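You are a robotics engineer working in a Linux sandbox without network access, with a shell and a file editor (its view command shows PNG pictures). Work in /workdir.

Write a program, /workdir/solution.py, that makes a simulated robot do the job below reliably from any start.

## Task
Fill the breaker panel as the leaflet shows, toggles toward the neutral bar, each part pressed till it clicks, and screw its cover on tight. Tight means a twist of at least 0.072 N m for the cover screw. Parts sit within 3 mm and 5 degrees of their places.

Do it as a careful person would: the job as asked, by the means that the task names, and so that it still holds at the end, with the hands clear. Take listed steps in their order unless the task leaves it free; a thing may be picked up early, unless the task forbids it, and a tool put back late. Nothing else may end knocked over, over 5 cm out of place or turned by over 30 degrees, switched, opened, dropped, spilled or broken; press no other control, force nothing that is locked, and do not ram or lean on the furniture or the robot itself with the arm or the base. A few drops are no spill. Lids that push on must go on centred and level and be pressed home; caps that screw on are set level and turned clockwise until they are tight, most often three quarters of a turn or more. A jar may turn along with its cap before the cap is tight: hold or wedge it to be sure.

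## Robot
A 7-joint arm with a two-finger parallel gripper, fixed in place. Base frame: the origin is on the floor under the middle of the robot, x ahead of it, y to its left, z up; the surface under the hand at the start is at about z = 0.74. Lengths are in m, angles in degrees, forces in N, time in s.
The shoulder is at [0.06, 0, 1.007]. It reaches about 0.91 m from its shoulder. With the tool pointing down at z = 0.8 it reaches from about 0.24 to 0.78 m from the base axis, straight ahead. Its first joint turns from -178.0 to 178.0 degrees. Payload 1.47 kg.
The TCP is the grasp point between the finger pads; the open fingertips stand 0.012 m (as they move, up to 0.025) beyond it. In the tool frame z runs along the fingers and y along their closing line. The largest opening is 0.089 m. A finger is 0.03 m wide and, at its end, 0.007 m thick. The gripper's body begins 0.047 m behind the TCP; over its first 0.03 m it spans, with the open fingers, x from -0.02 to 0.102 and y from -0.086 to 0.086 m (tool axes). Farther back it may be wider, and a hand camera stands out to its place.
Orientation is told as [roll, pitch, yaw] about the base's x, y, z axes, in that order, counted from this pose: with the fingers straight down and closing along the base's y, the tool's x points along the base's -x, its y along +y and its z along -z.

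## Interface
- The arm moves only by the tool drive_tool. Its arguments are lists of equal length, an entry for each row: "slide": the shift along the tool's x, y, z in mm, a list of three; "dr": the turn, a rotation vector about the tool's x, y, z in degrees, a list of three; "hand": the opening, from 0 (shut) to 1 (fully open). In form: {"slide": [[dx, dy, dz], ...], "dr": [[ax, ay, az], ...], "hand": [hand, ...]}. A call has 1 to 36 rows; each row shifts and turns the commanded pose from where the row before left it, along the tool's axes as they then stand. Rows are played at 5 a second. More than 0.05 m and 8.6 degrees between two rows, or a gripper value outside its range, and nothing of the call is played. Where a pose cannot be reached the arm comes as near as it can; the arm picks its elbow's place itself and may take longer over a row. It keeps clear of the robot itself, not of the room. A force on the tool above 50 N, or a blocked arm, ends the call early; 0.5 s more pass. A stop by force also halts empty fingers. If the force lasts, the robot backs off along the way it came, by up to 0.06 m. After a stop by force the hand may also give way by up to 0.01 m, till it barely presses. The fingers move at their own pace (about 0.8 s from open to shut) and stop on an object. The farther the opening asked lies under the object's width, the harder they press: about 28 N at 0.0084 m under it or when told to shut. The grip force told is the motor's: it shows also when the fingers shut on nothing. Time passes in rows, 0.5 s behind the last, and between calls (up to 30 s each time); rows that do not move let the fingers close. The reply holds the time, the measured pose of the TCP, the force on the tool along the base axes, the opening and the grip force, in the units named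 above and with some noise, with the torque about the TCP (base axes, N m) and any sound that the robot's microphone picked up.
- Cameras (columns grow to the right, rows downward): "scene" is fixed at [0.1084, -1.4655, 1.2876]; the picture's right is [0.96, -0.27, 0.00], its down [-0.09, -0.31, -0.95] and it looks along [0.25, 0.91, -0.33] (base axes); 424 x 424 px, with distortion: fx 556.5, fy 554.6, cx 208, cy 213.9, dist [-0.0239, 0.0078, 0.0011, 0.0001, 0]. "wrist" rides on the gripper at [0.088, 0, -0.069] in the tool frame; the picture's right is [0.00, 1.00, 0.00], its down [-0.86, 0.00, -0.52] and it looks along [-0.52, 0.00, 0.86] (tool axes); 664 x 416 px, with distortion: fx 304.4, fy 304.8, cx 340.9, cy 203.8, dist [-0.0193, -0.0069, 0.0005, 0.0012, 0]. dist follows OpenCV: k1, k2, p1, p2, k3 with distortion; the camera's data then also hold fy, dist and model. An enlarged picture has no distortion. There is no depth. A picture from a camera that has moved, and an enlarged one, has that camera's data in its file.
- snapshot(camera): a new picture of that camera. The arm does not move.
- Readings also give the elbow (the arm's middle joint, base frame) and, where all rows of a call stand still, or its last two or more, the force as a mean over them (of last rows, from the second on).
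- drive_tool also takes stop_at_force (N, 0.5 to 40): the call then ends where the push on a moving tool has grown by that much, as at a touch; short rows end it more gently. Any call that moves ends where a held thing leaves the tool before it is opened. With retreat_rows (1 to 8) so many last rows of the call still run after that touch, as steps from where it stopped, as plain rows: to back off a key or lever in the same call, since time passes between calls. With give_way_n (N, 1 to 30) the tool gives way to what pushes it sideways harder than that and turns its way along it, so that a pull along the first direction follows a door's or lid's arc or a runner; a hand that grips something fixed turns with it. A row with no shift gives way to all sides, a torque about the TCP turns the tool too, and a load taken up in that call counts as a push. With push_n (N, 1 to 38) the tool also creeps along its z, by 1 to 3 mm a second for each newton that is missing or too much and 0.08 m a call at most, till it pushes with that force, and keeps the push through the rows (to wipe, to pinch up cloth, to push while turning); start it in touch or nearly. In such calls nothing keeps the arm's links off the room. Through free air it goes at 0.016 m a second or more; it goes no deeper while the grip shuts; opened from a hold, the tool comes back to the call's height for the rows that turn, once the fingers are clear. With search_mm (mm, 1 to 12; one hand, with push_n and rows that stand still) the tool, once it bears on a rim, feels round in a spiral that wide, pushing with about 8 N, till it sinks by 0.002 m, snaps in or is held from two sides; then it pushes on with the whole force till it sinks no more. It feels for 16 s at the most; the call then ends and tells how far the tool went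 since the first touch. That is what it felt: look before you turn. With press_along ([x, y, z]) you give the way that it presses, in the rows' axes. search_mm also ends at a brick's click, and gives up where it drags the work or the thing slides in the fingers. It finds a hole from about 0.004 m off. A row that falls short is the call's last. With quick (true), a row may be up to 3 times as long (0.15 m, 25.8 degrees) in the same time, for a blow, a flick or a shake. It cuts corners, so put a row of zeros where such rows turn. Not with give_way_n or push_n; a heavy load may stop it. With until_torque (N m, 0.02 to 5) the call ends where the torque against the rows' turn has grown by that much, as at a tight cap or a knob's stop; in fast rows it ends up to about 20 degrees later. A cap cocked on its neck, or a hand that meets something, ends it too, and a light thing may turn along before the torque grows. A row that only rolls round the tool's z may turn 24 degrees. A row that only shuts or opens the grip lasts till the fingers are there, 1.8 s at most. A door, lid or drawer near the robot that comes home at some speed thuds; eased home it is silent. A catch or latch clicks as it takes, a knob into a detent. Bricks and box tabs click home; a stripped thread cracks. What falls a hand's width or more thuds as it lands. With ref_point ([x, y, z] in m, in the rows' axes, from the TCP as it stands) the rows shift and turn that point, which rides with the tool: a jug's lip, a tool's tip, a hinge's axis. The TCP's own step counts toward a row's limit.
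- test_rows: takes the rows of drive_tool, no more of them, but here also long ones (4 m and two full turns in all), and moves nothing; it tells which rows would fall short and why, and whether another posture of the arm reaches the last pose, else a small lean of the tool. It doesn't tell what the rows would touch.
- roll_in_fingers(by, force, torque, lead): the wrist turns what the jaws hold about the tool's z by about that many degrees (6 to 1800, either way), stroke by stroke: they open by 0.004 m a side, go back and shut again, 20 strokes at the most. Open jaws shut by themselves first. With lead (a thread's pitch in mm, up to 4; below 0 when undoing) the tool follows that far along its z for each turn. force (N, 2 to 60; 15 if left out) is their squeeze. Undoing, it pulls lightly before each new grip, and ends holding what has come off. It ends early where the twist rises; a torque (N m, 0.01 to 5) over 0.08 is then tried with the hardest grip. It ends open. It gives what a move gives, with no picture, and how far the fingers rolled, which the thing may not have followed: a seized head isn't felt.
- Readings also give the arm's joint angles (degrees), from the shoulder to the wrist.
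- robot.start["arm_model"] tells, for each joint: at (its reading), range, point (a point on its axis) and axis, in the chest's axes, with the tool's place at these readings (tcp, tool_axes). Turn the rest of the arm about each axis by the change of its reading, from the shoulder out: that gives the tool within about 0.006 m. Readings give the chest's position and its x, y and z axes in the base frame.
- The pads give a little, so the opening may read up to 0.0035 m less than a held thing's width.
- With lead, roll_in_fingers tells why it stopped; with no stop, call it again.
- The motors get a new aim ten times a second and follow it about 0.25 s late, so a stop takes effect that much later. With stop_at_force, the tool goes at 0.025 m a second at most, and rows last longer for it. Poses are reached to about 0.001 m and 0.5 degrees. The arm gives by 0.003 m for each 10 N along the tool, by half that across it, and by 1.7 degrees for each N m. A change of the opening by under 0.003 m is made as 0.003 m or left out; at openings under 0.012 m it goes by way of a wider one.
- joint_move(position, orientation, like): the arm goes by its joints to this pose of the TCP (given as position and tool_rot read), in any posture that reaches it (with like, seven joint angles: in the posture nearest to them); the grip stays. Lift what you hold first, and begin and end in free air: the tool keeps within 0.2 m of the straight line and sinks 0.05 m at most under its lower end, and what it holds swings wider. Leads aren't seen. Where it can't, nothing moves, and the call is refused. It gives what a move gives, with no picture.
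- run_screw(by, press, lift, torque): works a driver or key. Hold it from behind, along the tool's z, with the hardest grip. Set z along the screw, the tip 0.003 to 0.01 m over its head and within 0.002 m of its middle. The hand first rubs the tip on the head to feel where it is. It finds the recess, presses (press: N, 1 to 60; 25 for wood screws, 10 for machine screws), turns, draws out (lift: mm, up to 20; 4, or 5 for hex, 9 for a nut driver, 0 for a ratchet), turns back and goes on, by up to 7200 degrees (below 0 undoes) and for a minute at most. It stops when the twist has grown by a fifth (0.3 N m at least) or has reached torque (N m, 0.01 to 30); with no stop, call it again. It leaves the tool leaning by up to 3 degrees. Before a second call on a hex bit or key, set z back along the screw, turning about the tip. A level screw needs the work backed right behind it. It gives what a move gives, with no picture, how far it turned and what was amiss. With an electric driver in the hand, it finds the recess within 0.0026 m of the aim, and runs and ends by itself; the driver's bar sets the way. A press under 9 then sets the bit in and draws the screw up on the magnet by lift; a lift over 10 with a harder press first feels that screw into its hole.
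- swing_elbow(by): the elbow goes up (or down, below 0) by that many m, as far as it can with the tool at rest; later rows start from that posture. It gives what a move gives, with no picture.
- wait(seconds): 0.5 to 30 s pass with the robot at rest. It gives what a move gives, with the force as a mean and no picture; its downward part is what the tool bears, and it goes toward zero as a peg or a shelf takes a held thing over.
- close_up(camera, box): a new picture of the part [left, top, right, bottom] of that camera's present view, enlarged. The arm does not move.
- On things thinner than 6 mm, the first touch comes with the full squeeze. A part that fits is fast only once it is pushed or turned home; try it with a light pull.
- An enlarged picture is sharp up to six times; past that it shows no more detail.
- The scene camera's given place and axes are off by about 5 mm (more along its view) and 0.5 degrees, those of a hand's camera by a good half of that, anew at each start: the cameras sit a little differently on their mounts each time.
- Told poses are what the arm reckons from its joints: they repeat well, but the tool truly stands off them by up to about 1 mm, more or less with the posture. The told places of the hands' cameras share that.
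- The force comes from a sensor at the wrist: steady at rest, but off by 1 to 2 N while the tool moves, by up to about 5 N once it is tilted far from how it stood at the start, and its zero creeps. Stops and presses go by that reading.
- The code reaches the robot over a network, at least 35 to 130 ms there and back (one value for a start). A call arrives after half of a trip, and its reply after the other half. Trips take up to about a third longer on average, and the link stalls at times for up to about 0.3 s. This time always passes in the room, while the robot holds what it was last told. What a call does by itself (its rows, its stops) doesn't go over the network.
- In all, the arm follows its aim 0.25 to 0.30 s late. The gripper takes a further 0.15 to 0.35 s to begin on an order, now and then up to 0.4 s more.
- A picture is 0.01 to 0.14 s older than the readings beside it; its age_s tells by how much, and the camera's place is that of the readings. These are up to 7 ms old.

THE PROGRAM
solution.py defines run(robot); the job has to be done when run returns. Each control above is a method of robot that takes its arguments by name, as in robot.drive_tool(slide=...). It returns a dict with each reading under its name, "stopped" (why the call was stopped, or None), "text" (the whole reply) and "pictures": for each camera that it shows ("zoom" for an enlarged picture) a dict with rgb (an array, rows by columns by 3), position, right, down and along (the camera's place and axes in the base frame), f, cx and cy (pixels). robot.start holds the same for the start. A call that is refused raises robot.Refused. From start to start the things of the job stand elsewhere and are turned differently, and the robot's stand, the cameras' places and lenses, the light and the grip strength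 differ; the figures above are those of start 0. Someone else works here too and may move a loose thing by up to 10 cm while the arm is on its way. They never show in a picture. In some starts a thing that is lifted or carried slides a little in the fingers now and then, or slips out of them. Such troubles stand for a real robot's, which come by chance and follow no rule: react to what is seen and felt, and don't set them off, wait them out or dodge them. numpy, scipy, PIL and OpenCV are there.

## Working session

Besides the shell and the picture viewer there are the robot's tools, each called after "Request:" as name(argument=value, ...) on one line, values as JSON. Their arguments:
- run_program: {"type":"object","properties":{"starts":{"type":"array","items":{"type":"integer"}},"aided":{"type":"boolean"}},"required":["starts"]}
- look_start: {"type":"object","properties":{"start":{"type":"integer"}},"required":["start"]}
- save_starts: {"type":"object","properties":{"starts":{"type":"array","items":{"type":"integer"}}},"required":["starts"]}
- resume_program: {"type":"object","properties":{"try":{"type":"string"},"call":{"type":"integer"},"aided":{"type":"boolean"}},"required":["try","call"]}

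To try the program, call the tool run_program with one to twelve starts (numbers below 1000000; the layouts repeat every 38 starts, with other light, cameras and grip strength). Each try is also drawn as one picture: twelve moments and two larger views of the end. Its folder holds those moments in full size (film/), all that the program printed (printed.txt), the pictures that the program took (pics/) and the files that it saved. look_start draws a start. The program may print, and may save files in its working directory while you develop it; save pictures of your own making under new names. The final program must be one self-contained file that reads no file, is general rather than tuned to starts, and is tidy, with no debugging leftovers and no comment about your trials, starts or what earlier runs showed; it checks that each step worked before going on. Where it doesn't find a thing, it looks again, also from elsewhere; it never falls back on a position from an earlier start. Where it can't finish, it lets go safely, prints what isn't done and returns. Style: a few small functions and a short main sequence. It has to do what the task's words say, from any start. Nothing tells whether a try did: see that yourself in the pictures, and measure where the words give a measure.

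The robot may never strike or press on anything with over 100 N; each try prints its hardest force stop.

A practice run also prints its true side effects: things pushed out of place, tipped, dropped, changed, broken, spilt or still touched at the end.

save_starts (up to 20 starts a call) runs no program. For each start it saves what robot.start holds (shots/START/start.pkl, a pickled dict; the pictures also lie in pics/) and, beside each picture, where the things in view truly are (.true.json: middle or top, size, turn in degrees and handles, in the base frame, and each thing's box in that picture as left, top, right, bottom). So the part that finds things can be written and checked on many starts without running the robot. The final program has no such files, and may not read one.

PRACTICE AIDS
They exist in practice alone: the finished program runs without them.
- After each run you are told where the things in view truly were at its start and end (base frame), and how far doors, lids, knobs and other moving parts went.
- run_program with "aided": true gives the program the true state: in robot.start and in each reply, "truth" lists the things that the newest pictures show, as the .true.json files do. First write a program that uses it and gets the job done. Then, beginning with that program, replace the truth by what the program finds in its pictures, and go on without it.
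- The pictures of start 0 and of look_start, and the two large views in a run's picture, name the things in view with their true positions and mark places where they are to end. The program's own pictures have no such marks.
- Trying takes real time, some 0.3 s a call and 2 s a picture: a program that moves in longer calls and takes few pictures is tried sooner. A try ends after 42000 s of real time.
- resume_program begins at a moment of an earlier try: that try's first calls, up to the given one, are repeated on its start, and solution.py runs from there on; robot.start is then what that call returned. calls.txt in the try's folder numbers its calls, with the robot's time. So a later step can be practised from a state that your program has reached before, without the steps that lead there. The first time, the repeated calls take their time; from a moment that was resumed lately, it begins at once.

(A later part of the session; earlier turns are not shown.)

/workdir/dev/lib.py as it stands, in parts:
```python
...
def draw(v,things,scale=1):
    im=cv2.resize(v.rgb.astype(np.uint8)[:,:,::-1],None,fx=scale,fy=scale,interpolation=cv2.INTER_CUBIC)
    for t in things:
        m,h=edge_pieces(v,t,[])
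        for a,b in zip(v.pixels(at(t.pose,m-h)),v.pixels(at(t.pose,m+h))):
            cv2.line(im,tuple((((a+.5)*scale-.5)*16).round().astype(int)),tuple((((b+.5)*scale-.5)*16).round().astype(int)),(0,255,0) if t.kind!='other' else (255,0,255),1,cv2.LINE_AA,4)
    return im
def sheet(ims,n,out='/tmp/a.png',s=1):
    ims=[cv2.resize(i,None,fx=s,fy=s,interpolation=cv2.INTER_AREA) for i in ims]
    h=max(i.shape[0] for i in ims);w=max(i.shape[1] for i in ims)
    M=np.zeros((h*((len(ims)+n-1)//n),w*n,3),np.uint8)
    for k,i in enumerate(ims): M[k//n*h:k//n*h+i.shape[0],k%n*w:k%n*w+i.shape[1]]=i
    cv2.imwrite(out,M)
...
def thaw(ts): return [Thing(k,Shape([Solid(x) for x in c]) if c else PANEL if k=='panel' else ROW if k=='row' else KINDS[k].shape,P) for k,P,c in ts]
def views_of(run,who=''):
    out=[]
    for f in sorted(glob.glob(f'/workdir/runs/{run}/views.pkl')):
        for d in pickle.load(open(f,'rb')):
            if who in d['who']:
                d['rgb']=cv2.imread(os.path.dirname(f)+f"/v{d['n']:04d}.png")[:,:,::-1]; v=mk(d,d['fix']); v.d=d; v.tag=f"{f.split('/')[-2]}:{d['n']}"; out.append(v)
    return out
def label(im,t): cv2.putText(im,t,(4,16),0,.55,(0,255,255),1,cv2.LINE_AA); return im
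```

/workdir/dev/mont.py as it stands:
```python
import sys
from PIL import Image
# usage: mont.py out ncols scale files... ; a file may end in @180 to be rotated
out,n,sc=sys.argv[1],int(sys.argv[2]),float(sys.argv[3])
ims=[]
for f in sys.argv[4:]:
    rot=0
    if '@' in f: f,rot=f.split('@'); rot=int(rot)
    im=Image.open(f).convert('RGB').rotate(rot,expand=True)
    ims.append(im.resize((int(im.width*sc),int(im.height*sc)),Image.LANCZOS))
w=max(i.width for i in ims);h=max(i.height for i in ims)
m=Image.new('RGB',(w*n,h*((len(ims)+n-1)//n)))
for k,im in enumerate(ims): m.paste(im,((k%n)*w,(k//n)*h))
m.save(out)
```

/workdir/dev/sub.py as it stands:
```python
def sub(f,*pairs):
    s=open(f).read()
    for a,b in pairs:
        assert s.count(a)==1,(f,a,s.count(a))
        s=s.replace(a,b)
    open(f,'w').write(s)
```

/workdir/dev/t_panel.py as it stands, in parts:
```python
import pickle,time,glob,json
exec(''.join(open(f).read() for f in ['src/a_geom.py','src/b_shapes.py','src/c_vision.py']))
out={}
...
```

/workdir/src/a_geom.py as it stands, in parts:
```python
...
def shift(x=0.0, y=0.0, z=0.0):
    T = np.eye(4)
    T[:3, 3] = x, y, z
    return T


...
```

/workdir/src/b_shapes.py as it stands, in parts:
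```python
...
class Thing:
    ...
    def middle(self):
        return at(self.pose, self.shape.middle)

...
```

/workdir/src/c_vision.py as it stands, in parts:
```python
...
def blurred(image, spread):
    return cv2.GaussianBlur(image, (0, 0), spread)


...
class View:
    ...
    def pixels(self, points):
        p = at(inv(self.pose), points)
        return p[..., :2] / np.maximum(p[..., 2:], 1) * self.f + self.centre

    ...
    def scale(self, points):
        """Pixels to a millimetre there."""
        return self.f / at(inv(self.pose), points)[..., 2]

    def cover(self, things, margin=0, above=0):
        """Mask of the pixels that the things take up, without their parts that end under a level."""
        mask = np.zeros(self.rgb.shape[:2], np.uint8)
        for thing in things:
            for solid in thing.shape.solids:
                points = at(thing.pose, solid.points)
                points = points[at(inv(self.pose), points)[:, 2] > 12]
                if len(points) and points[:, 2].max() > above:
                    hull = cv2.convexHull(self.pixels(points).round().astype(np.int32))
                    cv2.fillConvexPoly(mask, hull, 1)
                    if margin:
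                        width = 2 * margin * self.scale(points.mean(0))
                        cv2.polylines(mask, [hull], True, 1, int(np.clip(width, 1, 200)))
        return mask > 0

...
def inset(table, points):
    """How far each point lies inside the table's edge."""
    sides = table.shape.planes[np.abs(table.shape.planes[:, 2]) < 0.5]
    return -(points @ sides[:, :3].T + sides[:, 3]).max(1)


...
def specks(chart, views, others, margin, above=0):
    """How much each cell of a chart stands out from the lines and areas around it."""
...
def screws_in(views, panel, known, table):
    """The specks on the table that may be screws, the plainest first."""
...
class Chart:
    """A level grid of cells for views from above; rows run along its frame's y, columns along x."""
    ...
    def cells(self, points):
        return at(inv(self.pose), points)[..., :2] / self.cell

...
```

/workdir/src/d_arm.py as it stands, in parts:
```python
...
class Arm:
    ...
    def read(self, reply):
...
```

View /tmp/a.png

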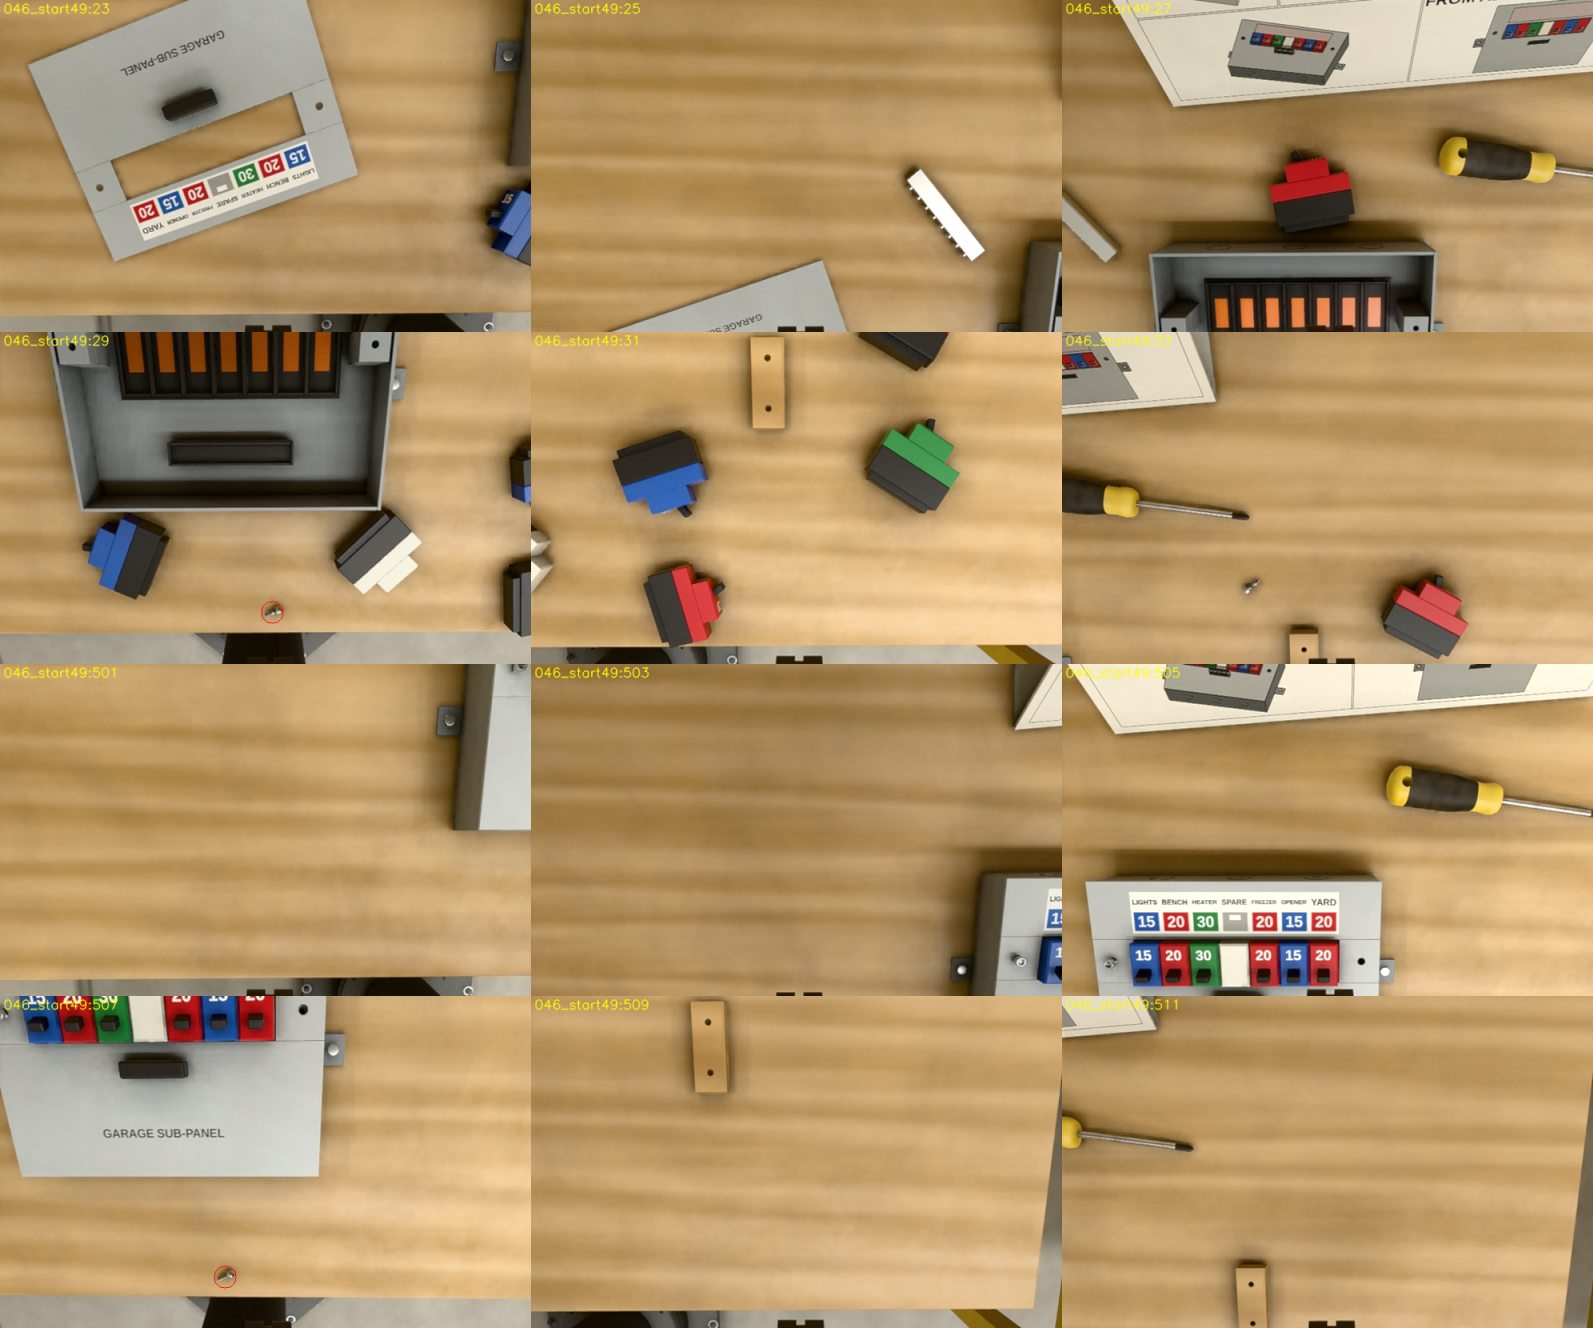

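```bash
cd /workdir; cat > dev/x.py <<'E'
exec(open('/workdir/dev/lib.py').read())
vs=[v for v in views_of('046_start49','survey') if 'find_strays' not in v.d['who']]
P=np.array([297,-16,742.])
for views in (vs[:6],vs[12:18]):
    known=thaw(views[0].d['things'])[:3]; table=thaw(vs[12].d['table'])[0]; panel=known[1]
    print([k.kind for k in known], 'inset',inset(table,P[None]))
    chart = Chart(shift(z=4) @ panel.pose, (-300, 300), (-750, 750), 1.5)
    sc=blurred(specks(chart,views,known,8),2); c=chart.cells(P).round().astype(int); print(sc[c[1]-3:c[1]+4,c[0]-3:c[0]+4].max())
    v=views[3]; p=v.pixels(P).round().astype(int); print([v.cover([k],8)[p[1],p[0]] for k in known], v.eye)
    print(table.shape.corners[:len(table.shape.corners)//2].round())
E
python3 dev/x.py
```

```text
['stand', 'panel', 'leaflet'] inset [23.93904]
0.0
[np.True_, np.False_, np.False_] [ 504.61194567  -12.83829193 1162.30700426]
[[ 274.  630.  739.]
 [ 272. -646.  739.]
 [ 512. -651.  739.]
 [ 580. -651.  739.]
 [ 676. -639.  739.]
 [ 800. -623.  739.]
 [ 812. -619.  739.]
 [ 817. -495.  739.]
 [ 818.  597.  739.]
 [ 802.  601.  739.]
 [ 690.  617.  739.]
 [ 602.  629.  739.]]
['stand', 'panel', 'leaflet'] inset [23.93904]
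0.0
[np.True_, np.False_, np.False_] [ 505.01464367  -75.21951609 1161.31176127]
[[ 274.  630.  739.]
 [ 272. -646.  739.]
 [ 512. -651.  739.]
 [ 580. -651.  739.]
 [ 676. -639.  739.]
 [ 800. -623.  739.]
 [ 812. -619.  739.]
 [ 817. -495.  739.]
 [ 818.  597.  739.]
 [ 802.  601.  739.]
 [ 690.  617.  739.]
 [ 602.  629.  739.]]
```

```bash
cd /workdir; cat src/a_geom.py src/d_arm.py
```

```text
"""Fills a breaker panel as its leaflet shows and screws the cover on.

Lengths are in millimetres, angles in degrees; a pose is a 4x4 matrix in the base frame.
"""
import collections
import contextlib
import functools
import itertools

import cv2
import numpy as np
from scipy import ndimage
from scipy.optimize import least_squares
from scipy.spatial import ConvexHull
from scipy.spatial.transform import Rotation

TABLE = 740.0
UP = np.array([0.0, 0.0, 1.0])


class Trouble(Exception):
    """A step did not work."""


# ---------------------------------------------------------------- geometry

def unit(v):
    return np.asarray(v, float) / np.linalg.norm(v)


def cross(a, b):
    return a[..., [1, 2, 0]] * b[..., [2, 0, 1]] - a[..., [2, 0, 1]] * b[..., [1, 2, 0]]


def shift(x=0.0, y=0.0, z=0.0):
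    T = np.eye(4)
    T[:3, 3] = x, y, z
    return T


def turn(x=0.0, y=0.0, z=0.0):
    """The pose turned by a rotation vector."""
    T = np.eye(4)
    T[:3, :3] = cv2.Rodrigues(np.radians([float(x), float(y), float(z)]))[0]
    return T


def motion(six):
    return shift(*six[:3]) @ turn(*six[3:])


def frame(origin, y, z):
    """The pose at origin with its z axis along z and its y axis nearest to y."""
    T = shift(*origin)
    T[:3, 2] = unit(z)
    T[:3, 0] = unit(np.cross(y, z))
    T[:3, 1] = np.cross(T[:3, 2], T[:3, 0])
    return T


def inv(T):
    return np.linalg.inv(T)


def at(T, points):
    return np.asarray(points, float) @ T[:3, :3].T + T[:3, 3]


def rotvec(T):
    return np.degrees(Rotation.from_matrix(T[:3, :3]).as_rotvec())


def heading(v):
    return np.degrees(np.arctan2(v[1], v[0]))


def gap(A, B):
    """Distance and angle between two poses."""
    return np.linalg.norm(A[:3, 3] - B[:3, 3]), np.linalg.norm(rotvec(inv(A) @ B))


def spun(pose, angle):
    """The pose turned about the upright through its origin."""
    return shift(*pose[:3, 3]) @ turn(z=angle) @ shift(*-pose[:3, 3]) @ pose


def between(A, B, step=40.0, spin=0.0):
    """Poses on the straight way from A (left out) to B; spin is the part of the turn that is about the upright."""
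    rest, way = rotvec(inv(A) @ spun(B, -spin)), B[:3, 3] - A[:3, 3]
    n = max(1, int(np.ceil(max(np.linalg.norm(way) / step, np.hypot(np.linalg.norm(rest), spin) / 7.8))))
    return [spun(shift(*way * k / n) @ A @ turn(*rest * k / n), spin * k / n) for k in range(1, n + 1)]


DOWN = turn(y=180)


def tip_reach(width):
    """How far the fingertips stand beyond the TCP at an opening."""
    return np.sqrt(55.0 ** 2 - (width / 2 - 9.0) ** 2) - 30.0


# ---------------------------------------------------------------- the arm

class Kinematics:
    """The arm's joints, from the model that the robot tells."""

    def __init__(self, start):
        model = start["arm_model"]
        chest = shift(*np.multiply(start["chest position"], 1000))
        chest[:3, :3] = np.transpose(start["chest axes"])
        self.zero = np.radians(model["at"])
        self.low, self.high = np.radians(model["range"]).T + [[0.06], [-0.06]]
        self.points = at(chest, np.multiply(model["point"], 1000))
        self.axes = np.array([unit(chest[:3, :3] @ axis) for axis in model["axis"]])
        self.tool = chest @ frame(np.multiply(model["tcp"], 1000), *model["tool_axes"][1:])

    def forward(self, joints):
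        """The tool's pose, and a point and the direction of each joint's axis."""
        T, points, axes = np.eye(4), np.zeros((7, 3)), np.zeros((7, 3))
        for i, change in enumerate(joints - self.zero):
            points[i], axes[i] = at(T, self.points[i]), T[:3, :3] @ self.axes[i]
            T[:3, :3] = T[:3, :3] @ cv2.Rodrigues(self.axes[i] * change)[0]
            T[:3, 3] = points[i] - T[:3, :3] @ self.points[i]
        return T @ self.tool, points, axes

    def wrist(self, joints):
        return Thing("wrist", WRIST, shift(*self.forward(joints)[1][5]))

    def follow(self, goal, joints, relax=0):
        """The joint angles near the given ones that reach the goal, or None."""
        rest = joints
        for step in range(relax + 20):
            T, points, axes = self.forward(joints)
            error = np.r_[(goal - T)[:3, 3] / 250, cv2.Rodrigues(goal[:3, :3] @ T[:3, :3].T)[0].ravel()]
            if step >= relax and np.abs(error).max() < 1e-3:
                return joints
            J = np.vstack([cross(axes, T[:3, 3] - points).T / 250, axes.T])
            back = J.T @ inv(J @ J.T + (2e-4 + 0.02 * error @ error) * np.eye(6))
            change = back @ error + (step < relax) * 0.4 * (np.eye(7) - back @ J) @ (rest - joints)
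            joints = np.clip(joints + change / max(1, 2 * np.abs(change).max()), self.low, self.high)
        return None

    def posture(self, goal):
        """Joint angles that reach the goal with the elbow up, or None."""
        wrist = at(goal, [0, 0, -247]) - self.points[0]
        if np.linalg.norm(wrist) > 720:
            return None
        swing = np.arctan2(wrist[1], wrist[0])
        side = np.array([-np.sin(swing), np.cos(swing), 0])
        roll = np.arctan2(-goal[:3, 0] @ side, -goal[:3, 1] @ side)
        for last in (roll, -roll) if abs(roll) > 2.2 else (roll,):
            joints = self.follow(goal, np.array([swing, 0, 0, 1.7, 0, 1.6, np.clip(last, -2.8, 2.8)]), relax=6)
            if joints is not None:
                return joints
        return None

    def ways_up(self, joints):
        """Ever longer series of postures that take the hand up and away from where a posture has it."""
        pose, shoulder = self.forward(joints)[0], self.points[0]
        way = shoulder + 450 * unit((pose[:3, 3] - shoulder) * [1, 1, 0]) + 100 * UP - pose[:3, 3]
        raised = [self.follow(shift(*share * way) @ pose, joints) for share in (0.2, 0.5)]
        raised = [posture for posture in raised if posture is not None]
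        tucked = np.array([joints[0], -0.3, 0, 1.5, 0, 1.8, joints[6]])
        return [[]] + [[posture] for posture in raised] + [raised[-1:] + [tucked]]


def rows_through(start, poses):
    """The rows of drive_tool that lead through the poses, and the pose where they end."""
    rows = {"slide": [], "dr": []}
    for goal in poses:
        step = inv(start) @ goal
        rows["slide"].append(step[:3, 3].round(1).tolist())
        rows["dr"].append(rotvec(step).round(1).tolist())
        start = start @ shift(*rows["slide"][-1]) @ turn(*rows["dr"][-1])
    return rows, start


class Arm:
    """The robot's moves; aim is the commanded pose, pose the measured one, load a held thing in the tool frame."""

    def __init__(self, robot):
        self.robot, self.kinematics, self.load = robot, Kinematics(robot.start), None
        self.read(robot.start)
        self.aim, self.opening = self.pose, self.width

    def read(self, reply):
        self.pose = shift(*np.multiply(reply["position"], 1000))
        self.pose[:3, :3] = Rotation.from_euler("xyz", reply["tool_rot"], degrees=True).as_matrix() @ DOWN[:3, :3]
        self.width, self.joints = 1000 * reply["grip_width"], np.radians(reply["joint angles"])
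        self.force, self.moment = np.array(reply.get("mean force", reply["force"])), np.array(reply["moment"])
        self.stopped, self.text = reply["stopped"], reply["text"]
        if self.load and (self.width < 3 or "left the tool" in self.text):
            lost, self.load, self.aim = self.load, None, self.pose
            raise Trouble(f"the {lost.kind} part has slipped out")

    def drive(self, poses, **options):
        """Goes through the poses, a row for each; tells why it was stopped, if it was."""
        for first in range(0, len(poses), 36):
            rows, self.aim = rows_through(self.aim, poses[first:first + 36])
            hand = [min(1.0, self.opening / 89)] * len(rows["dr"])
            self.read(self.robot.drive_tool(**rows, hand=hand, **options))
            if self.stopped:
                self.aim = self.pose
                break
        return self.stopped

    def move(self, goal, step=30.0, **options):
        return self.drive(between(self.aim, goal, step), **options)

    def reaches(self, poses):
        """Whether the robot finds that it gets through the poses."""
        rows, _ = rows_through(self.aim, poses[::-(len(poses) // 36 + 1)][::-1])
        return "every row is in reach" in self.robot.test_rows(**rows, hand=[0] * len(rows["dr"]))

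    def grip(self, opening):
        self.opening = opening
        self.drive([self.aim] * 2)

    def jump(self, joints, splits=3):
        """Goes to a posture by the joints, in parts if the robot refuses the whole; tells whether it got there."""
        goal = self.kinematics.forward(joints)[0]
        angles = Rotation.from_matrix((goal @ DOWN)[:3, :3]).as_euler("xyz", degrees=True)
        try:
            self.read(self.robot.joint_move(position=(goal[:3, 3] / 1000).tolist(), orientation=angles.tolist(),
                                            like=np.degrees(joints).tolist()))
        except self.robot.Refused:
            return splits > 0 and self.jump((self.joints + joints) / 2, splits - 1) and self.jump(joints, splits - 1)
        self.aim = goal
        return self.arrived()

    def arrived(self):
        there = not self.stopped and np.hypot(*gap(self.pose, self.aim)) < 6
        if not there:
            self.aim = self.pose
        if self.stopped:
            raise Trouble(f"the arm was stopped: {self.stopped}")
        return there

    def movers(self, pose):
        return [hand_at(pose, self.width)] + ([self.load.moved(pose)] if self.load else [])

    def room(self, joints, obstacles):
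        """The least gap that the hand, its load and the wrist keep in a posture."""
        movers = self.movers(self.kinematics.forward(joints)[0]) + [self.kinematics.wrist(joints)]
        return min(clearance(mover, obstacles) for mover in movers)

    def copes(self, poses, obstacles):
        """Whether the arm gets through the poses from the posture that it has, with its wrist clear."""
        joints = self.joints
        for pose in poses:
            joints = self.kinematics.follow(pose, joints)
            if joints is None or clearance(self.kinematics.wrist(joints), obstacles) < 10:
                return False
        return True

    def way_is_clear(self, stops, obstacles):
        margin = min(15.0, self.room(stops[0], obstacles) - 2, self.room(stops[-1], obstacles) - 2)
        for first, last in zip(stops, stops[1:]):
            count = 2 + int(np.abs(last - first) @ [20, 20, 10, 15, 8, 8, 4])
            if any(self.room(joints, obstacles) < margin for joints in np.linspace(first, last, count)[1:]):
                return False
        return True

    def swing(self, joints, obstacles):
        """Goes to a posture by the joints, on the lowest way that is clear; tells whether it got there."""
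        ways = itertools.product(*[enumerate(self.kinematics.ways_up(end)) for end in (self.joints, joints)])
        for (_, up), (_, down) in sorted(ways, key=lambda way: way[0][0] + way[1][0]):
            stops = up + down[::-1] + [joints]
            if self.way_is_clear([self.joints] + stops, obstacles):
                return all(self.jump(stop) for stop in stops)
        return False

    def raised(self, pose, level):
        """The tool's pose straight over a pose, with all that it moves that far over the table at least."""
        return shift(z=max(0, TABLE + level - min(mover.lowest for mover in self.movers(pose)))) @ pose

    def low_ways(self, goal):
        """Level ways from over where the tool is to over the goal, the lowest and shortest first."""
        short = (heading(goal[:3, 1]) - heading(self.aim[:3, 1]) + 180) % 360 - 180
        for level, spin in itertools.product((40, 70, 100, 140, 300), (short, short - np.copysign(360, short))):
            first, last = self.raised(self.aim, level), self.raised(goal, level)
            way = last[:3, 3] - first[:3, 3]
            for before, after in ((0, 1), (0, 0), (1, 0)):
                begin, end = shift(*before * way) @ first, shift(*-after * way) @ last
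                yield [first] + between(first, begin, 30) + between(begin, end, 30, spin) + between(end, last, 30)

    def glide(self, goals, obstacles):
        """Goes by rows to over the first of the goals, on a way from which it gets to all; tells whether it did."""
        for way in self.low_ways(goals[0]):
            movers = (mover for pose in way for mover in self.movers(pose))
            if (all(clearance(mover, obstacles, 12) >= 12 for mover in movers)
                    and self.copes(way + goals, obstacles) and self.reaches(way + goals)):
                self.drive(between(self.aim, way[0], 15) + way)
                return self.arrived() and self.copes(goals, obstacles)
        return False

    def travel(self, joints, obstacles):
        """Takes the tool to where a posture has it."""
        if self.swing(joints, obstacles):
            return
        goal = self.kinematics.forward(joints)[0]
        if self.glide([goal], obstacles):
            self.move(goal)
            return
        self.glide([frame(self.raised(self.aim, 150)[:3, 3], self.aim[:3, 1], -UP)], obstacles)
        if not self.swing(joints, obstacles):
            raise Trouble("no clear way for the arm")
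```

```bash
cd /workdir; cat > dev/x.py <<'E'
import sys; sys.path.insert(0,'/workdir/dev')
from sub import sub
sub('src/c_vision.py',("""                    if margin:
                        width = 2 * margin * self.scale(points.mean(0))
                        cv2.polylines(mask, [hull], True, 1, int(np.clip(width, 1, 200)))
""","""                    if margin:
                        cv2.polylines(mask, [hull], True, 1, 1 + int(2 * margin * self.scale(points).min()))
"""))
E
python3 dev/x.py; cat > dev/t_sv.py <<'E'
exec(open('/workdir/dev/lib.py').read())
for run in sys.argv[1:]:
    vs=[v for v in views_of(run,'survey') if v.d['who'].startswith('look<survey')]
    tb=[v for v in views_of(run) if v.d['table']][0].d['table']
    for k in range(0,min(len(vs)-5,30),6):
        views=vs[k:k+6]
        known=thaw(views[0].d['things']); table=thaw(tb)[0]; panel=known[1]
        known=[t for t in known if t.kind!='screw']
        print(run,views[0].d['n'],[s.middle[:2].round().tolist() for s in screws_in(views,panel,known,table)])
E
python3 dev/t_sv.py 046_start49 046_start39 046_start41; grep -E "survey|TROUBLE" runs/046_start39/log.txt runs/046_start41/log.txt | cut -c1-330
```

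```text
runs/046_start39/log.txt:[31 45.9] survey [('cover', 199, 489), ('blue', 861, 24), ('red', 673, 122), ('green', 555, 55), ('white', 760, -76), ('red', 742, 304), ('blue', 422, 141), ('red', 732, -130), ('bar', 399, 667), ('clutter', 765, 38), ('clutter', 756, 169), ('screw', 575, 149)] cpu 11.92
runs/046_start39/log.txt:[411 803.7] locate TROUBLE no screw part is in sight
runs/046_start39/log.txt:[437 835.8] survey [('clutter', 764, 36), ('clutter', 756, 170), ('screw', 674, 85)] cpu 6.86
runs/046_start41/log.txt:[33 52.9] survey [('cover', 85, 613), ('blue', 516, 138), ('red', 405, 254), ('green', 554, 275), ('white', 269, 323), ('red', 737, 117), ('blue', 490, 512), ('red', 323, 207), ('bar', 313, 670), ('clutter', 668, 322), ('clutter', 624, 177), ('clutter', 627, 397), ('screw', 469, 209)] cpu 16.09
runs/046_start41/log.txt:[435 878.1] locate TROUBLE no screw part is in sight
runs/046_start41/log.txt:[461 914.2] survey [('clutter', 665, 328), ('clutter', 622, 174), ('screw', 525, 178)] cpu 10.59bash: 10751 Killed                     python3 dev/t_sv.py 046_start49 046_start39 046_start41
```

```bash
cd /workdir; grep -E "survey|STEP|TROUBLE|fallen|left the|thud|heard|next_move" runs/046_start54/log.txt | cut -c1-260 | head -70; cat runs/046_start54/printed.txt | uniq -c
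```

```text
[0 0] STEP begin
[31 48.4] survey [('cover', 128, 582), ('blue', 366, 171), ('red', 720, -6), ('green', 613, 178), ('white', 577, 396), ('red', 452, 82), ('blue', 567, 39), ('red', 623, -98), ('bar', 276, 716), ('clutter', 710, 242), ('clutter', 694, 107), ('clutter', 531, 547
[31 48.4] STEP clear_box
[44 82.4] STEP fit_bar
[52 97.5] fallen bar [276.0, 716.0, 746.0] [-1.0, 0.0, -0.0] 0.7099999785423279 cpu 8.31
[52 97.5] next_move bar [276.0, 716.0, 746.0] w 16 play 12.0 flaw 8.0 slant 30.0 -> 60.0 [310.0, 580.0, 790.0] cpu 1.34
[65 136.8] next_move bar [310.0, 580.0, 790.0] w 12 play 12.0 flaw 12.0 slant 45.0 -> 45.0 [310.0, 580.0, 750.0] cpu 0.14
  73 155.0 drive24  [292.7, 592.3, 854.3] [0.2, 32.6, -107.9] F[-0.3, 0.4, 0.1] M[-0.11, -0.06, -0.03] w0.0 J[73, 25, -2, 117, 19, 5, -20] ['stopped in row 20: the held thing left the tool; the command']
[73 155.0] put TROUBLE the bar part has slipped out
[86 169.1] survey [('cover', 128, 582), ('blue', 366, 171), ('red', 720, -6), ('green', 613, 178), ('white', 576, 397), ('red', 623, -98), ('blue', 567, 40), ('red', 452, 82), ('bar', 519, 567), ('clutter', 711, 241), ('clutter', 693, 105), ('clutter', 593, 47
[94 204.8] fallen bar [500.0, 593.0, 749.0] [-1.0, 0.1, -0.1] 0.5199999809265137 cpu 6.87
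[94 204.8] next_move TROUBLE the bar part could not be gripped where it lay
[107 236.5] survey [('cover', 128, 582), ('blue', 366, 172), ('red', 720, -6), ('green', 613, 178), ('white', 577, 396), ('red', 452, 82), ('blue', 567, 39), ('red', 623, -98), ('bar', 293, 590), ('clutter', 711, 237), ('clutter', 693, 107), ('clutter', 531, 5
[115 268.0] next_move bar [293.0, 589.0, 750.0] w 12 play 12.0 flaw 0.0 slant 0.0 cpu 0.01
  130 299.9 drive1  [380.6, 336.7, 792.5] [0.2, -0.1, -45.0] F[-3.3, -3.8, 14.0] M[-0.04, 0.19, -0.02] w12.1 J[3, 21, 43, 129, -24, 38, -71] ['heard: snap']
[133 304.1] STEP fit_breaker blue 76.2
[135 306.1] next_move blue [367.0, 171.0, 752.0] w 72 play 12.0 flaw 12.5 slant 15.0 -> 75.0 [310.0, 240.0, 775.0] cpu 3.46
[147 339.7] next_move blue [310.0, 240.0, 775.0] w 38 play 12.0 flaw 0.0 slant 0.0 cpu 0.02
  155 360.5 drive36  [306.8, 243.6, 880.2] [0.1, -0.1, -76.1] F[0.4, -0.1, -0.2] M[-0.01, 0.05, 0.01] w24.2 J[38, -17, 6, 149, 2, 47, -61] ['stopped in row 14: the held thing left the tool; the command']
[155 360.5] press_home TROUBLE the blue part has slipped out
[168 375.7] survey [('cover', 128, 582), ('blue', 567, 39), ('red', 720, -6), ('green', 613, 178), ('white', 577, 396), ('red', 452, 82), ('blue', 309, 239), ('red', 623, -98), ('clutter', 711, 241), ('clutter', 694, 106), ('clutter', 529, 550), ('screw', 528,
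[176 398.6] next_move blue [310.0, 239.0, 775.0] w 38 play 12.0 flaw 0.0 slant 0.0 cpu 0.01
  194 431.8 drive1  [385.1, 442.6, 816.1] [-0.4, -0.1, 135.1] F[-2.9, -5.2, 28.2] M[-0.43, 0.26, 0.01] w37.8 J[30, 28, 26, 109, -17, 46, 110] ['heard: snap']
[197 436.3] STEP fit_breaker red 50.8
[199 438.2] next_move red [452.0, 82.0, 752.0] w 72 play 12.0 flaw 3.5 slant 45.0 -> 45.0 [450.0, 100.0, 775.0] cpu 0.1
[212 469.5] next_move red [450.0, 100.0, 775.0] w 38 play 12.0 flaw 0.0 slant 0.0 cpu 0.02
  221 492.0 drive9  [425.1, 266.8, 910.9] [0.1, 0.3, 135.1] F[0.0, 0.0, -0.3] M[-0.01, -0.01, 0.01] w22.6 J[11, 0, 26, 126, -1, 54, 82] ['stopped in row 4: the held thing left the tool; the commande']
[221 492.0] press_home TROUBLE the red part has slipped out
  222 493.0 drive2  [425.3, 266.8, 910.8] [0.0, 0.2, 135.1] F[0.16, -0.25, 0.21] M[0.03, -0.01, 0.01] w0.0 J[10, 0, 26, 126, 0, 54, 81] ['heard: thud, thud']
[247 539.0] fallen red None cpu 30.97
[247 539.0] survey [('cover', 128, 582), ('red', 720, -6), ('green', 613, 178), ('white', 577, 396), ('red', 623, -98), ('blue', 567, 40), ('clutter', 711, 241), ('clutter', 693, 105), ('clutter', 538, 538), ('screw', 531, 142), ('screw', 659, 47)] cpu 40.93
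[255 581.7] next_move red [623.0, -98.0, 752.0] w 72 play 12.0 flaw 3.5 slant 45.0 -> 45.0 [450.0, 100.0, 775.0] cpu 0.14
[269 614.4] next_move red [450.0, 100.0, 775.0] w 38 play 12.0 flaw 0.0 slant 0.0 cpu 0.01
  290 658.0 drive1  [403.3, 424.3, 820.7] [0.1, -0.4, 135.2] F[-2.0, -1.2, 3.2] M[0.03, 0.03, 0.06] w37.8 J[25, 28, 28, 109, -17, 47, 107] ['heard: snap']
[293 662.3] STEP fit_breaker green 25.4
[295 664.7] next_move green [613.0, 178.0, 752.0] w 72 play 12.0 flaw 3.5 slant 45.0 -> 45.0 [610.0, 180.0, 775.0] cpu 0.09
[307 693.0] next_move green [610.0, 180.0, 775.0] w 38 play 12.0 flaw 0.0 slant 0.0 cpu 0.01
  315 714.0 drive33  [548.9, 249.0, 909.5] [0.0, 0.1, 134.8] F[-0.2, -0.3, 0.6] M[0.02, -0.06, -0.01] w0.0 J[15, 18, 13, 104, -5, 59, 76] ['heard: thud', 'stopped in row 27: the held thing left the tool; the command']
[315 714.0] press_home TROUBLE the green part has slipped out
[341 759.9] fallen red None cpu 32.85
[341 759.9] survey [('cover', 128, 582), ('green', 584, 210), ('white', 577, 396), ('red', 720, -6), ('blue', 567, 40), ('clutter', 711, 237), ('clutter', 692, 106), ('clutter', 531, 547), ('screw', 528, 143), ('screw', 658, 46)] cpu 42.41
[349 801.5] next_move green [585.0, 210.0, 775.0] w 38 play 12.0 flaw 0.0 slant 0.0 cpu 0.01
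  363 826.2 drive1  [420.5, 406.5, 816.3] [-0.2, 0.4, 135.0] F[0.1, -0.6, 10.8] M[0.03, 0.1, 0.07] w37.8 J[40, 25, 9, 110, -6, 45, 98] ['heard: snap']
[366 830.4] STEP fit_breaker white 0.0
[368 831.8] next_move white [577.0, 396.0, 752.0] w 72 play 12.0 flaw 0.0 slant 0.0 -> 0.0 [570.0, 220.0, 752.0] cpu 2.75
[380 864.6] next_move white [570.0, 220.0, 752.0] w 72 play 12.0 flaw 3.5 slant 30.0 -> 60.0 [570.0, 220.0, 770.0] cpu 0.14
[392 894.8] next_move white [570.0, 220.0, 770.0] w 38 play 12.0 flaw 0.0 slant 0.0 cpu 0.01
  419 937.6 drive1  [438.8, 388.8, 816.5] [-0.1, 0.3, 134.9] F[-4.3, -5.0, 23.4] M[-0.26, 0.26, -0.01] w37.8 J[33, 26, 14, 110, -9, 45, 97] ['heard: snap']
[422 941.8] STEP fit_breaker red -25.4
[424 943.4] next_move red [720.0, -7.0, 752.0] w 72 play 12.0 flaw 3.5 slant 45.0 -> 45.0 [690.0, -60.0, 775.0] cpu 0.16
[436 974.7] next_move red [690.0, -60.0, 775.0] w 38 play 12.0 flaw 0.0 slant 0.0 cpu 0.02
  455 1011.0 drive1  [456.9, 370.3, 815.9] [-0.3, 0.1, 135.0] F[-2.0, -3.2, 28.2] M[-0.42, 0.33, 0.04] w37.8 J[18, 28, 27, 110, -17, 46, 100] ['heard: snap']
[458 1015.2] STEP fit_breaker blue -50.8
[460 1017.6] next_move blue [567.0, 39.0, 752.0] w 72 play 12.0 flaw 3.5 slant 45.0 -> 45.0 [550.0, 40.0, 775.0] cpu 0.16
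  467 1033.3 drive24  [571.0, 33.7, 804.8] [0.2, 45.0, 123.8] F[-1.0, 1.1, 0.4] M[-0.06, -0.08, 0.05] w60.5 J[26, 21, -9, 126, -70, 42, 132] ['stopped in row 5: the held thing left the tool; the commande']
[467 1033.3] put TROUBLE the blue part has slipped out
[495 1076.1] fallen red None cpu 39.86
[495 1076.1] survey [('cover', 128, 582), ('blue', 566, 39), ('clutter', 711, 241), ('clutter', 694, 107), ('clutter', 532, 550), ('screw', 529, 144), ('screw', 659, 47)] cpu 44.95
[503 1119.8] next_move blue [567.0, 39.0, 752.0] w 72 play 12.0 flaw 3.5 slant 45.0 -> 45.0 [550.0, 40.0, 775.0] cpu 0.15
[515 1146.7] next_move blue [550.0, 40.0, 775.0] w 38 play 12.0 flaw 0.0 slant 0.0 cpu 0.01
  532 1180.2 drive1  [474.6, 352.7, 816.5] [-0.3, 0.4, 134.9] F[-4.2, -3.8, 22.2] M[-0.32, 0.12, 0.09] w37.8 J[25, 26, 17, 110, -11, 45, 93] ['heard: snap']
[535 1184.4] STEP fit_breaker red -76.2
[535 1184.4] locate TROUBLE no red part is in sight
[561 1222.4] fallen red None cpu 37.78
[561 1222.4] survey [('cover', 128, 582), ('clutter', 711, 241), ('clutter', 694, 105), ('clutter', 536, 543), ('screw', 532, 142), ('screw', 659, 49)] cpu 41.5
[561 1222.4] locate TROUBLE no red part is in sight
[587 1293.4] fallen red None cpu 41.89
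[587 1293.4] survey [('cover', 128, 582), ('clutter', 712, 238), ('clutter', 694, 106), ('clutter', 533, 547), ('screw', 527, 142), ('screw', 659, 47)] cpu 45.87
[587 1293.4] locate TROUBLE no red part is in sight
[613 1360.4] fallen red None cpu 37.11
      1 Trouble: the bar part has slipped out.
      1 Trouble: the bar part could not be gripped where it lay.
      1 Trouble: the blue part has slipped out.
      1 Trouble: the red part has slipped out.
      1 Trouble: the green part has slipped out.
      1 Trouble: the blue part has slipped out.
     14 Trouble: no red part is in sight.
      1 Not done: part 7 of the row; the cover; setting the left screw; setting the right screw; tightening the left screw; tightening the right screw
```

```bash
cd /workdir; cat > dev/x.py <<'E'
import sys; sys.path.insert(0,'/workdir/dev')
from sub import sub
sub('dev/lib.py',("def views_of(run,who=''):","def views_of(run,who='',lo=0,hi=10**9):"),("if who in d['who']:","if who in d['who'] and lo<=d['n']<=hi:"))
E
python3 dev/x.py; cat > dev/x.py <<'E'
exec(open('/workdir/dev/lib.py').read())
vs=views_of('046_start54','',222,247)
sheet([label(draw(v,[]),v.tag) for v in vs],3,s=0.8)
E
python3 dev/x.py
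```

```text
(no output)
```

View /tmp/a.png

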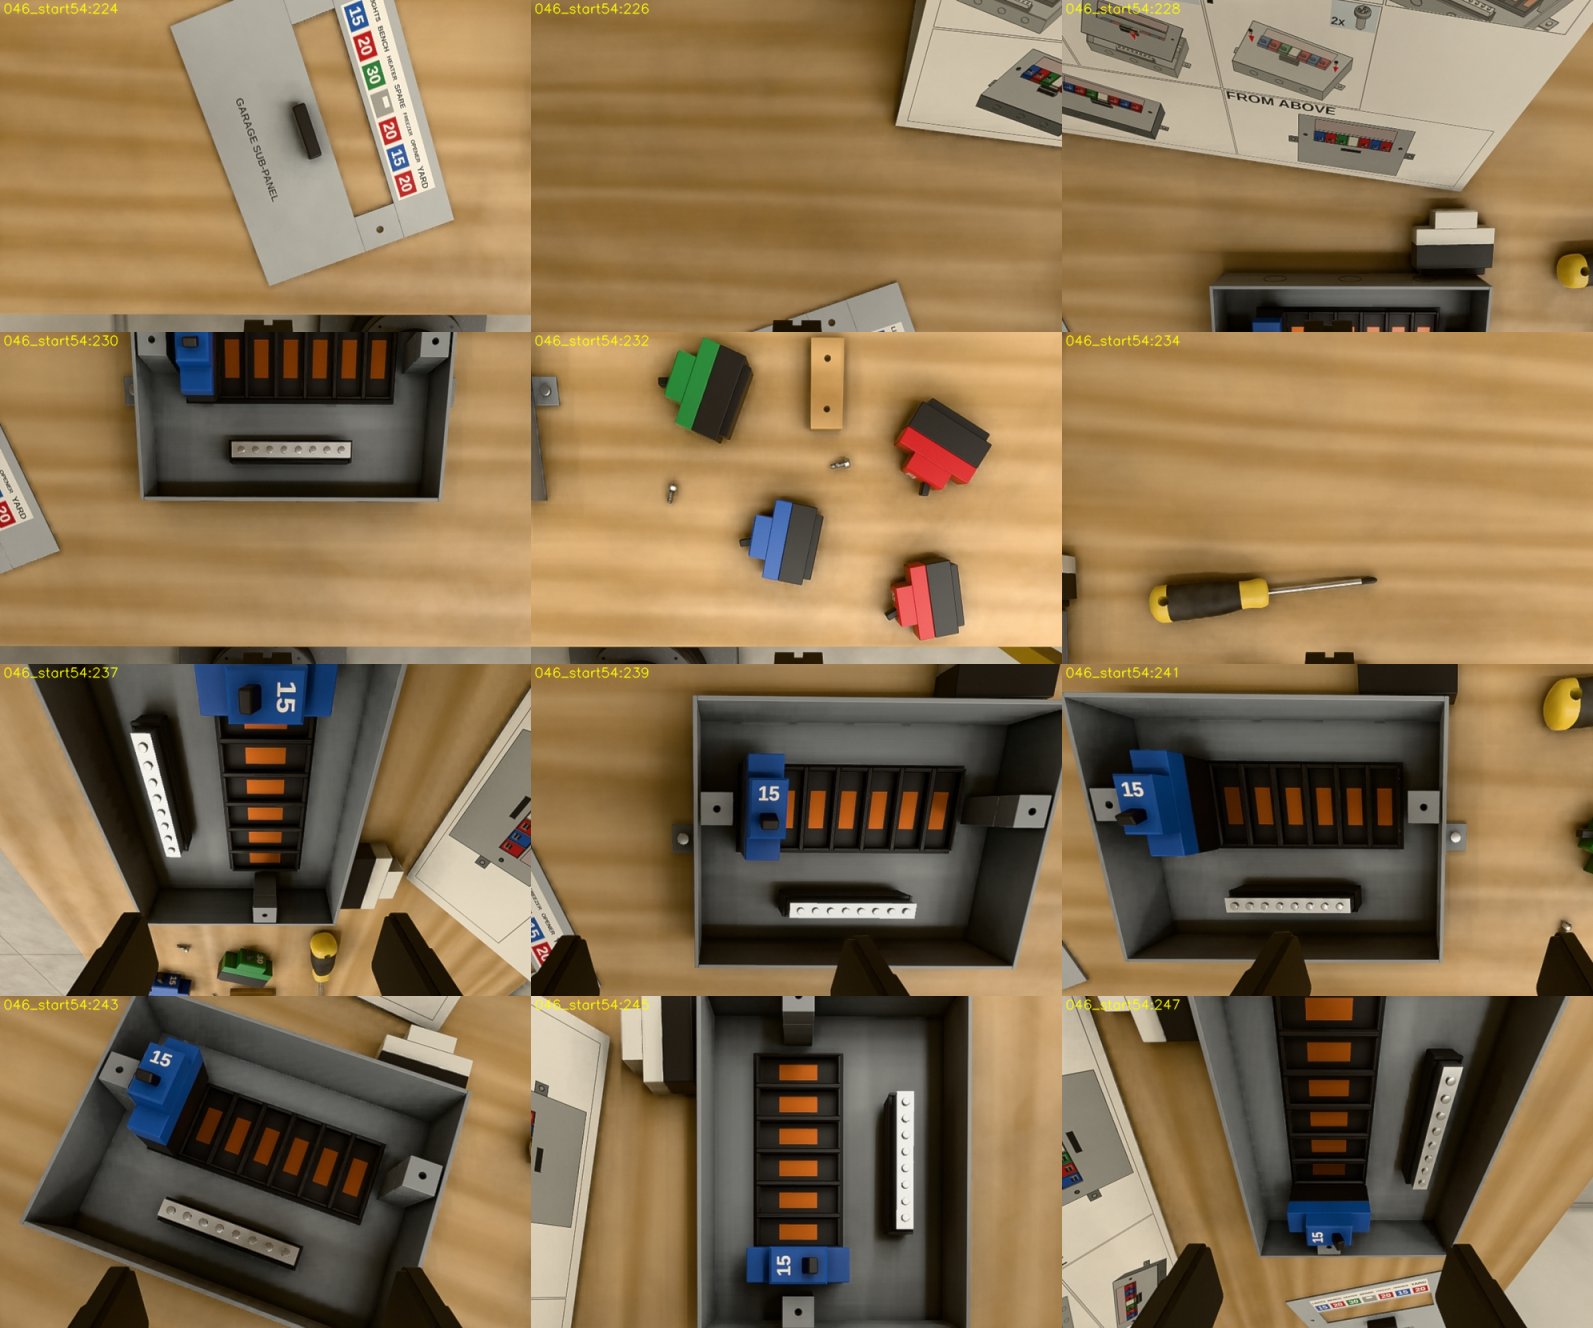

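```bash
cd /workdir; sed -n '/^\[212 /,/^  223 /p' runs/046_start54/log.txt | dev/F 200; ls runs/046_start54/film; python3 dev/mont.py /tmp/a.png 3 1.0 $(ls runs/046_start54/film/*.png | head -6)
```

```text
[212 469.5] next_move red [450.0, 100.0, 775.0] w 38 play 12.0 flaw 0.0 slant 0.0 cpu 0.02
  213 471.2 drive2  [392.7, 132.1, 822.0] [0.0, -45.2, -30.0] F[0.0, -0.13, 0.36] w50.3 
  214 472.6 joint0  [408.9, 138.9, 879.8] [0.0, -45.2, -30.0] F[0.2, 0.1, 0.0] w50.3 
  215 475.0 joint0  [445.8, 102.8, 885.4] [-0.2, 0.0, -30.3] F[0.4, -0.3, 0.0] w50.3 
[216 475.0] fit take red q 0.88 [0.5, -0.3, 0.0, 0.0, 0.0, -0.1]
  217 480.2 drive15 {'saf': 5} [445.2, 102.4, 809.9] [-0.2, 0.0, -30.3] F[-0.1, -0.1, -0.4] w50.3 
  218 481.9 drive2  [446.3, 102.8, 810.1] [-0.2, 0.0, -30.3] F[0.07, -0.16, 0.06] w37.8 
  220 490.7 drive36  [438.6, 160.1, 910.7] [0.0, 0.1, 135.1] F[0.1, -0.3, -0.5] w37.8 
  221 492.0 drive9  [425.1, 266.8, 910.9] [0.1, 0.3, 135.1] F[0.0, 0.0, -0.3] w22.6 ['stopped in row 4: the held thing left the tool; the commande']
[221 492.0] press_home TROUBLE the red part has slipped out
  222 493.0 drive2  [425.3, 266.8, 910.8] [0.0, 0.2, 135.1] F[0.16, -0.25, 0.21] w0.0 ['heard: thud, thud']
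  223 496.5 joint0  [26.0, 547.6, 1076.9] [0.1, 18.0, -135.0] F[0.4, 0.0, 0.2] w0.0 
00_0s.png
01_36s.png
02_109s.png
03_164s.png
04_321s.png
05_443s.png
06_714s.png
07_986s.png
08_1255s.png
09_1471s.png
10_1822s.png
11_2066s.png
```

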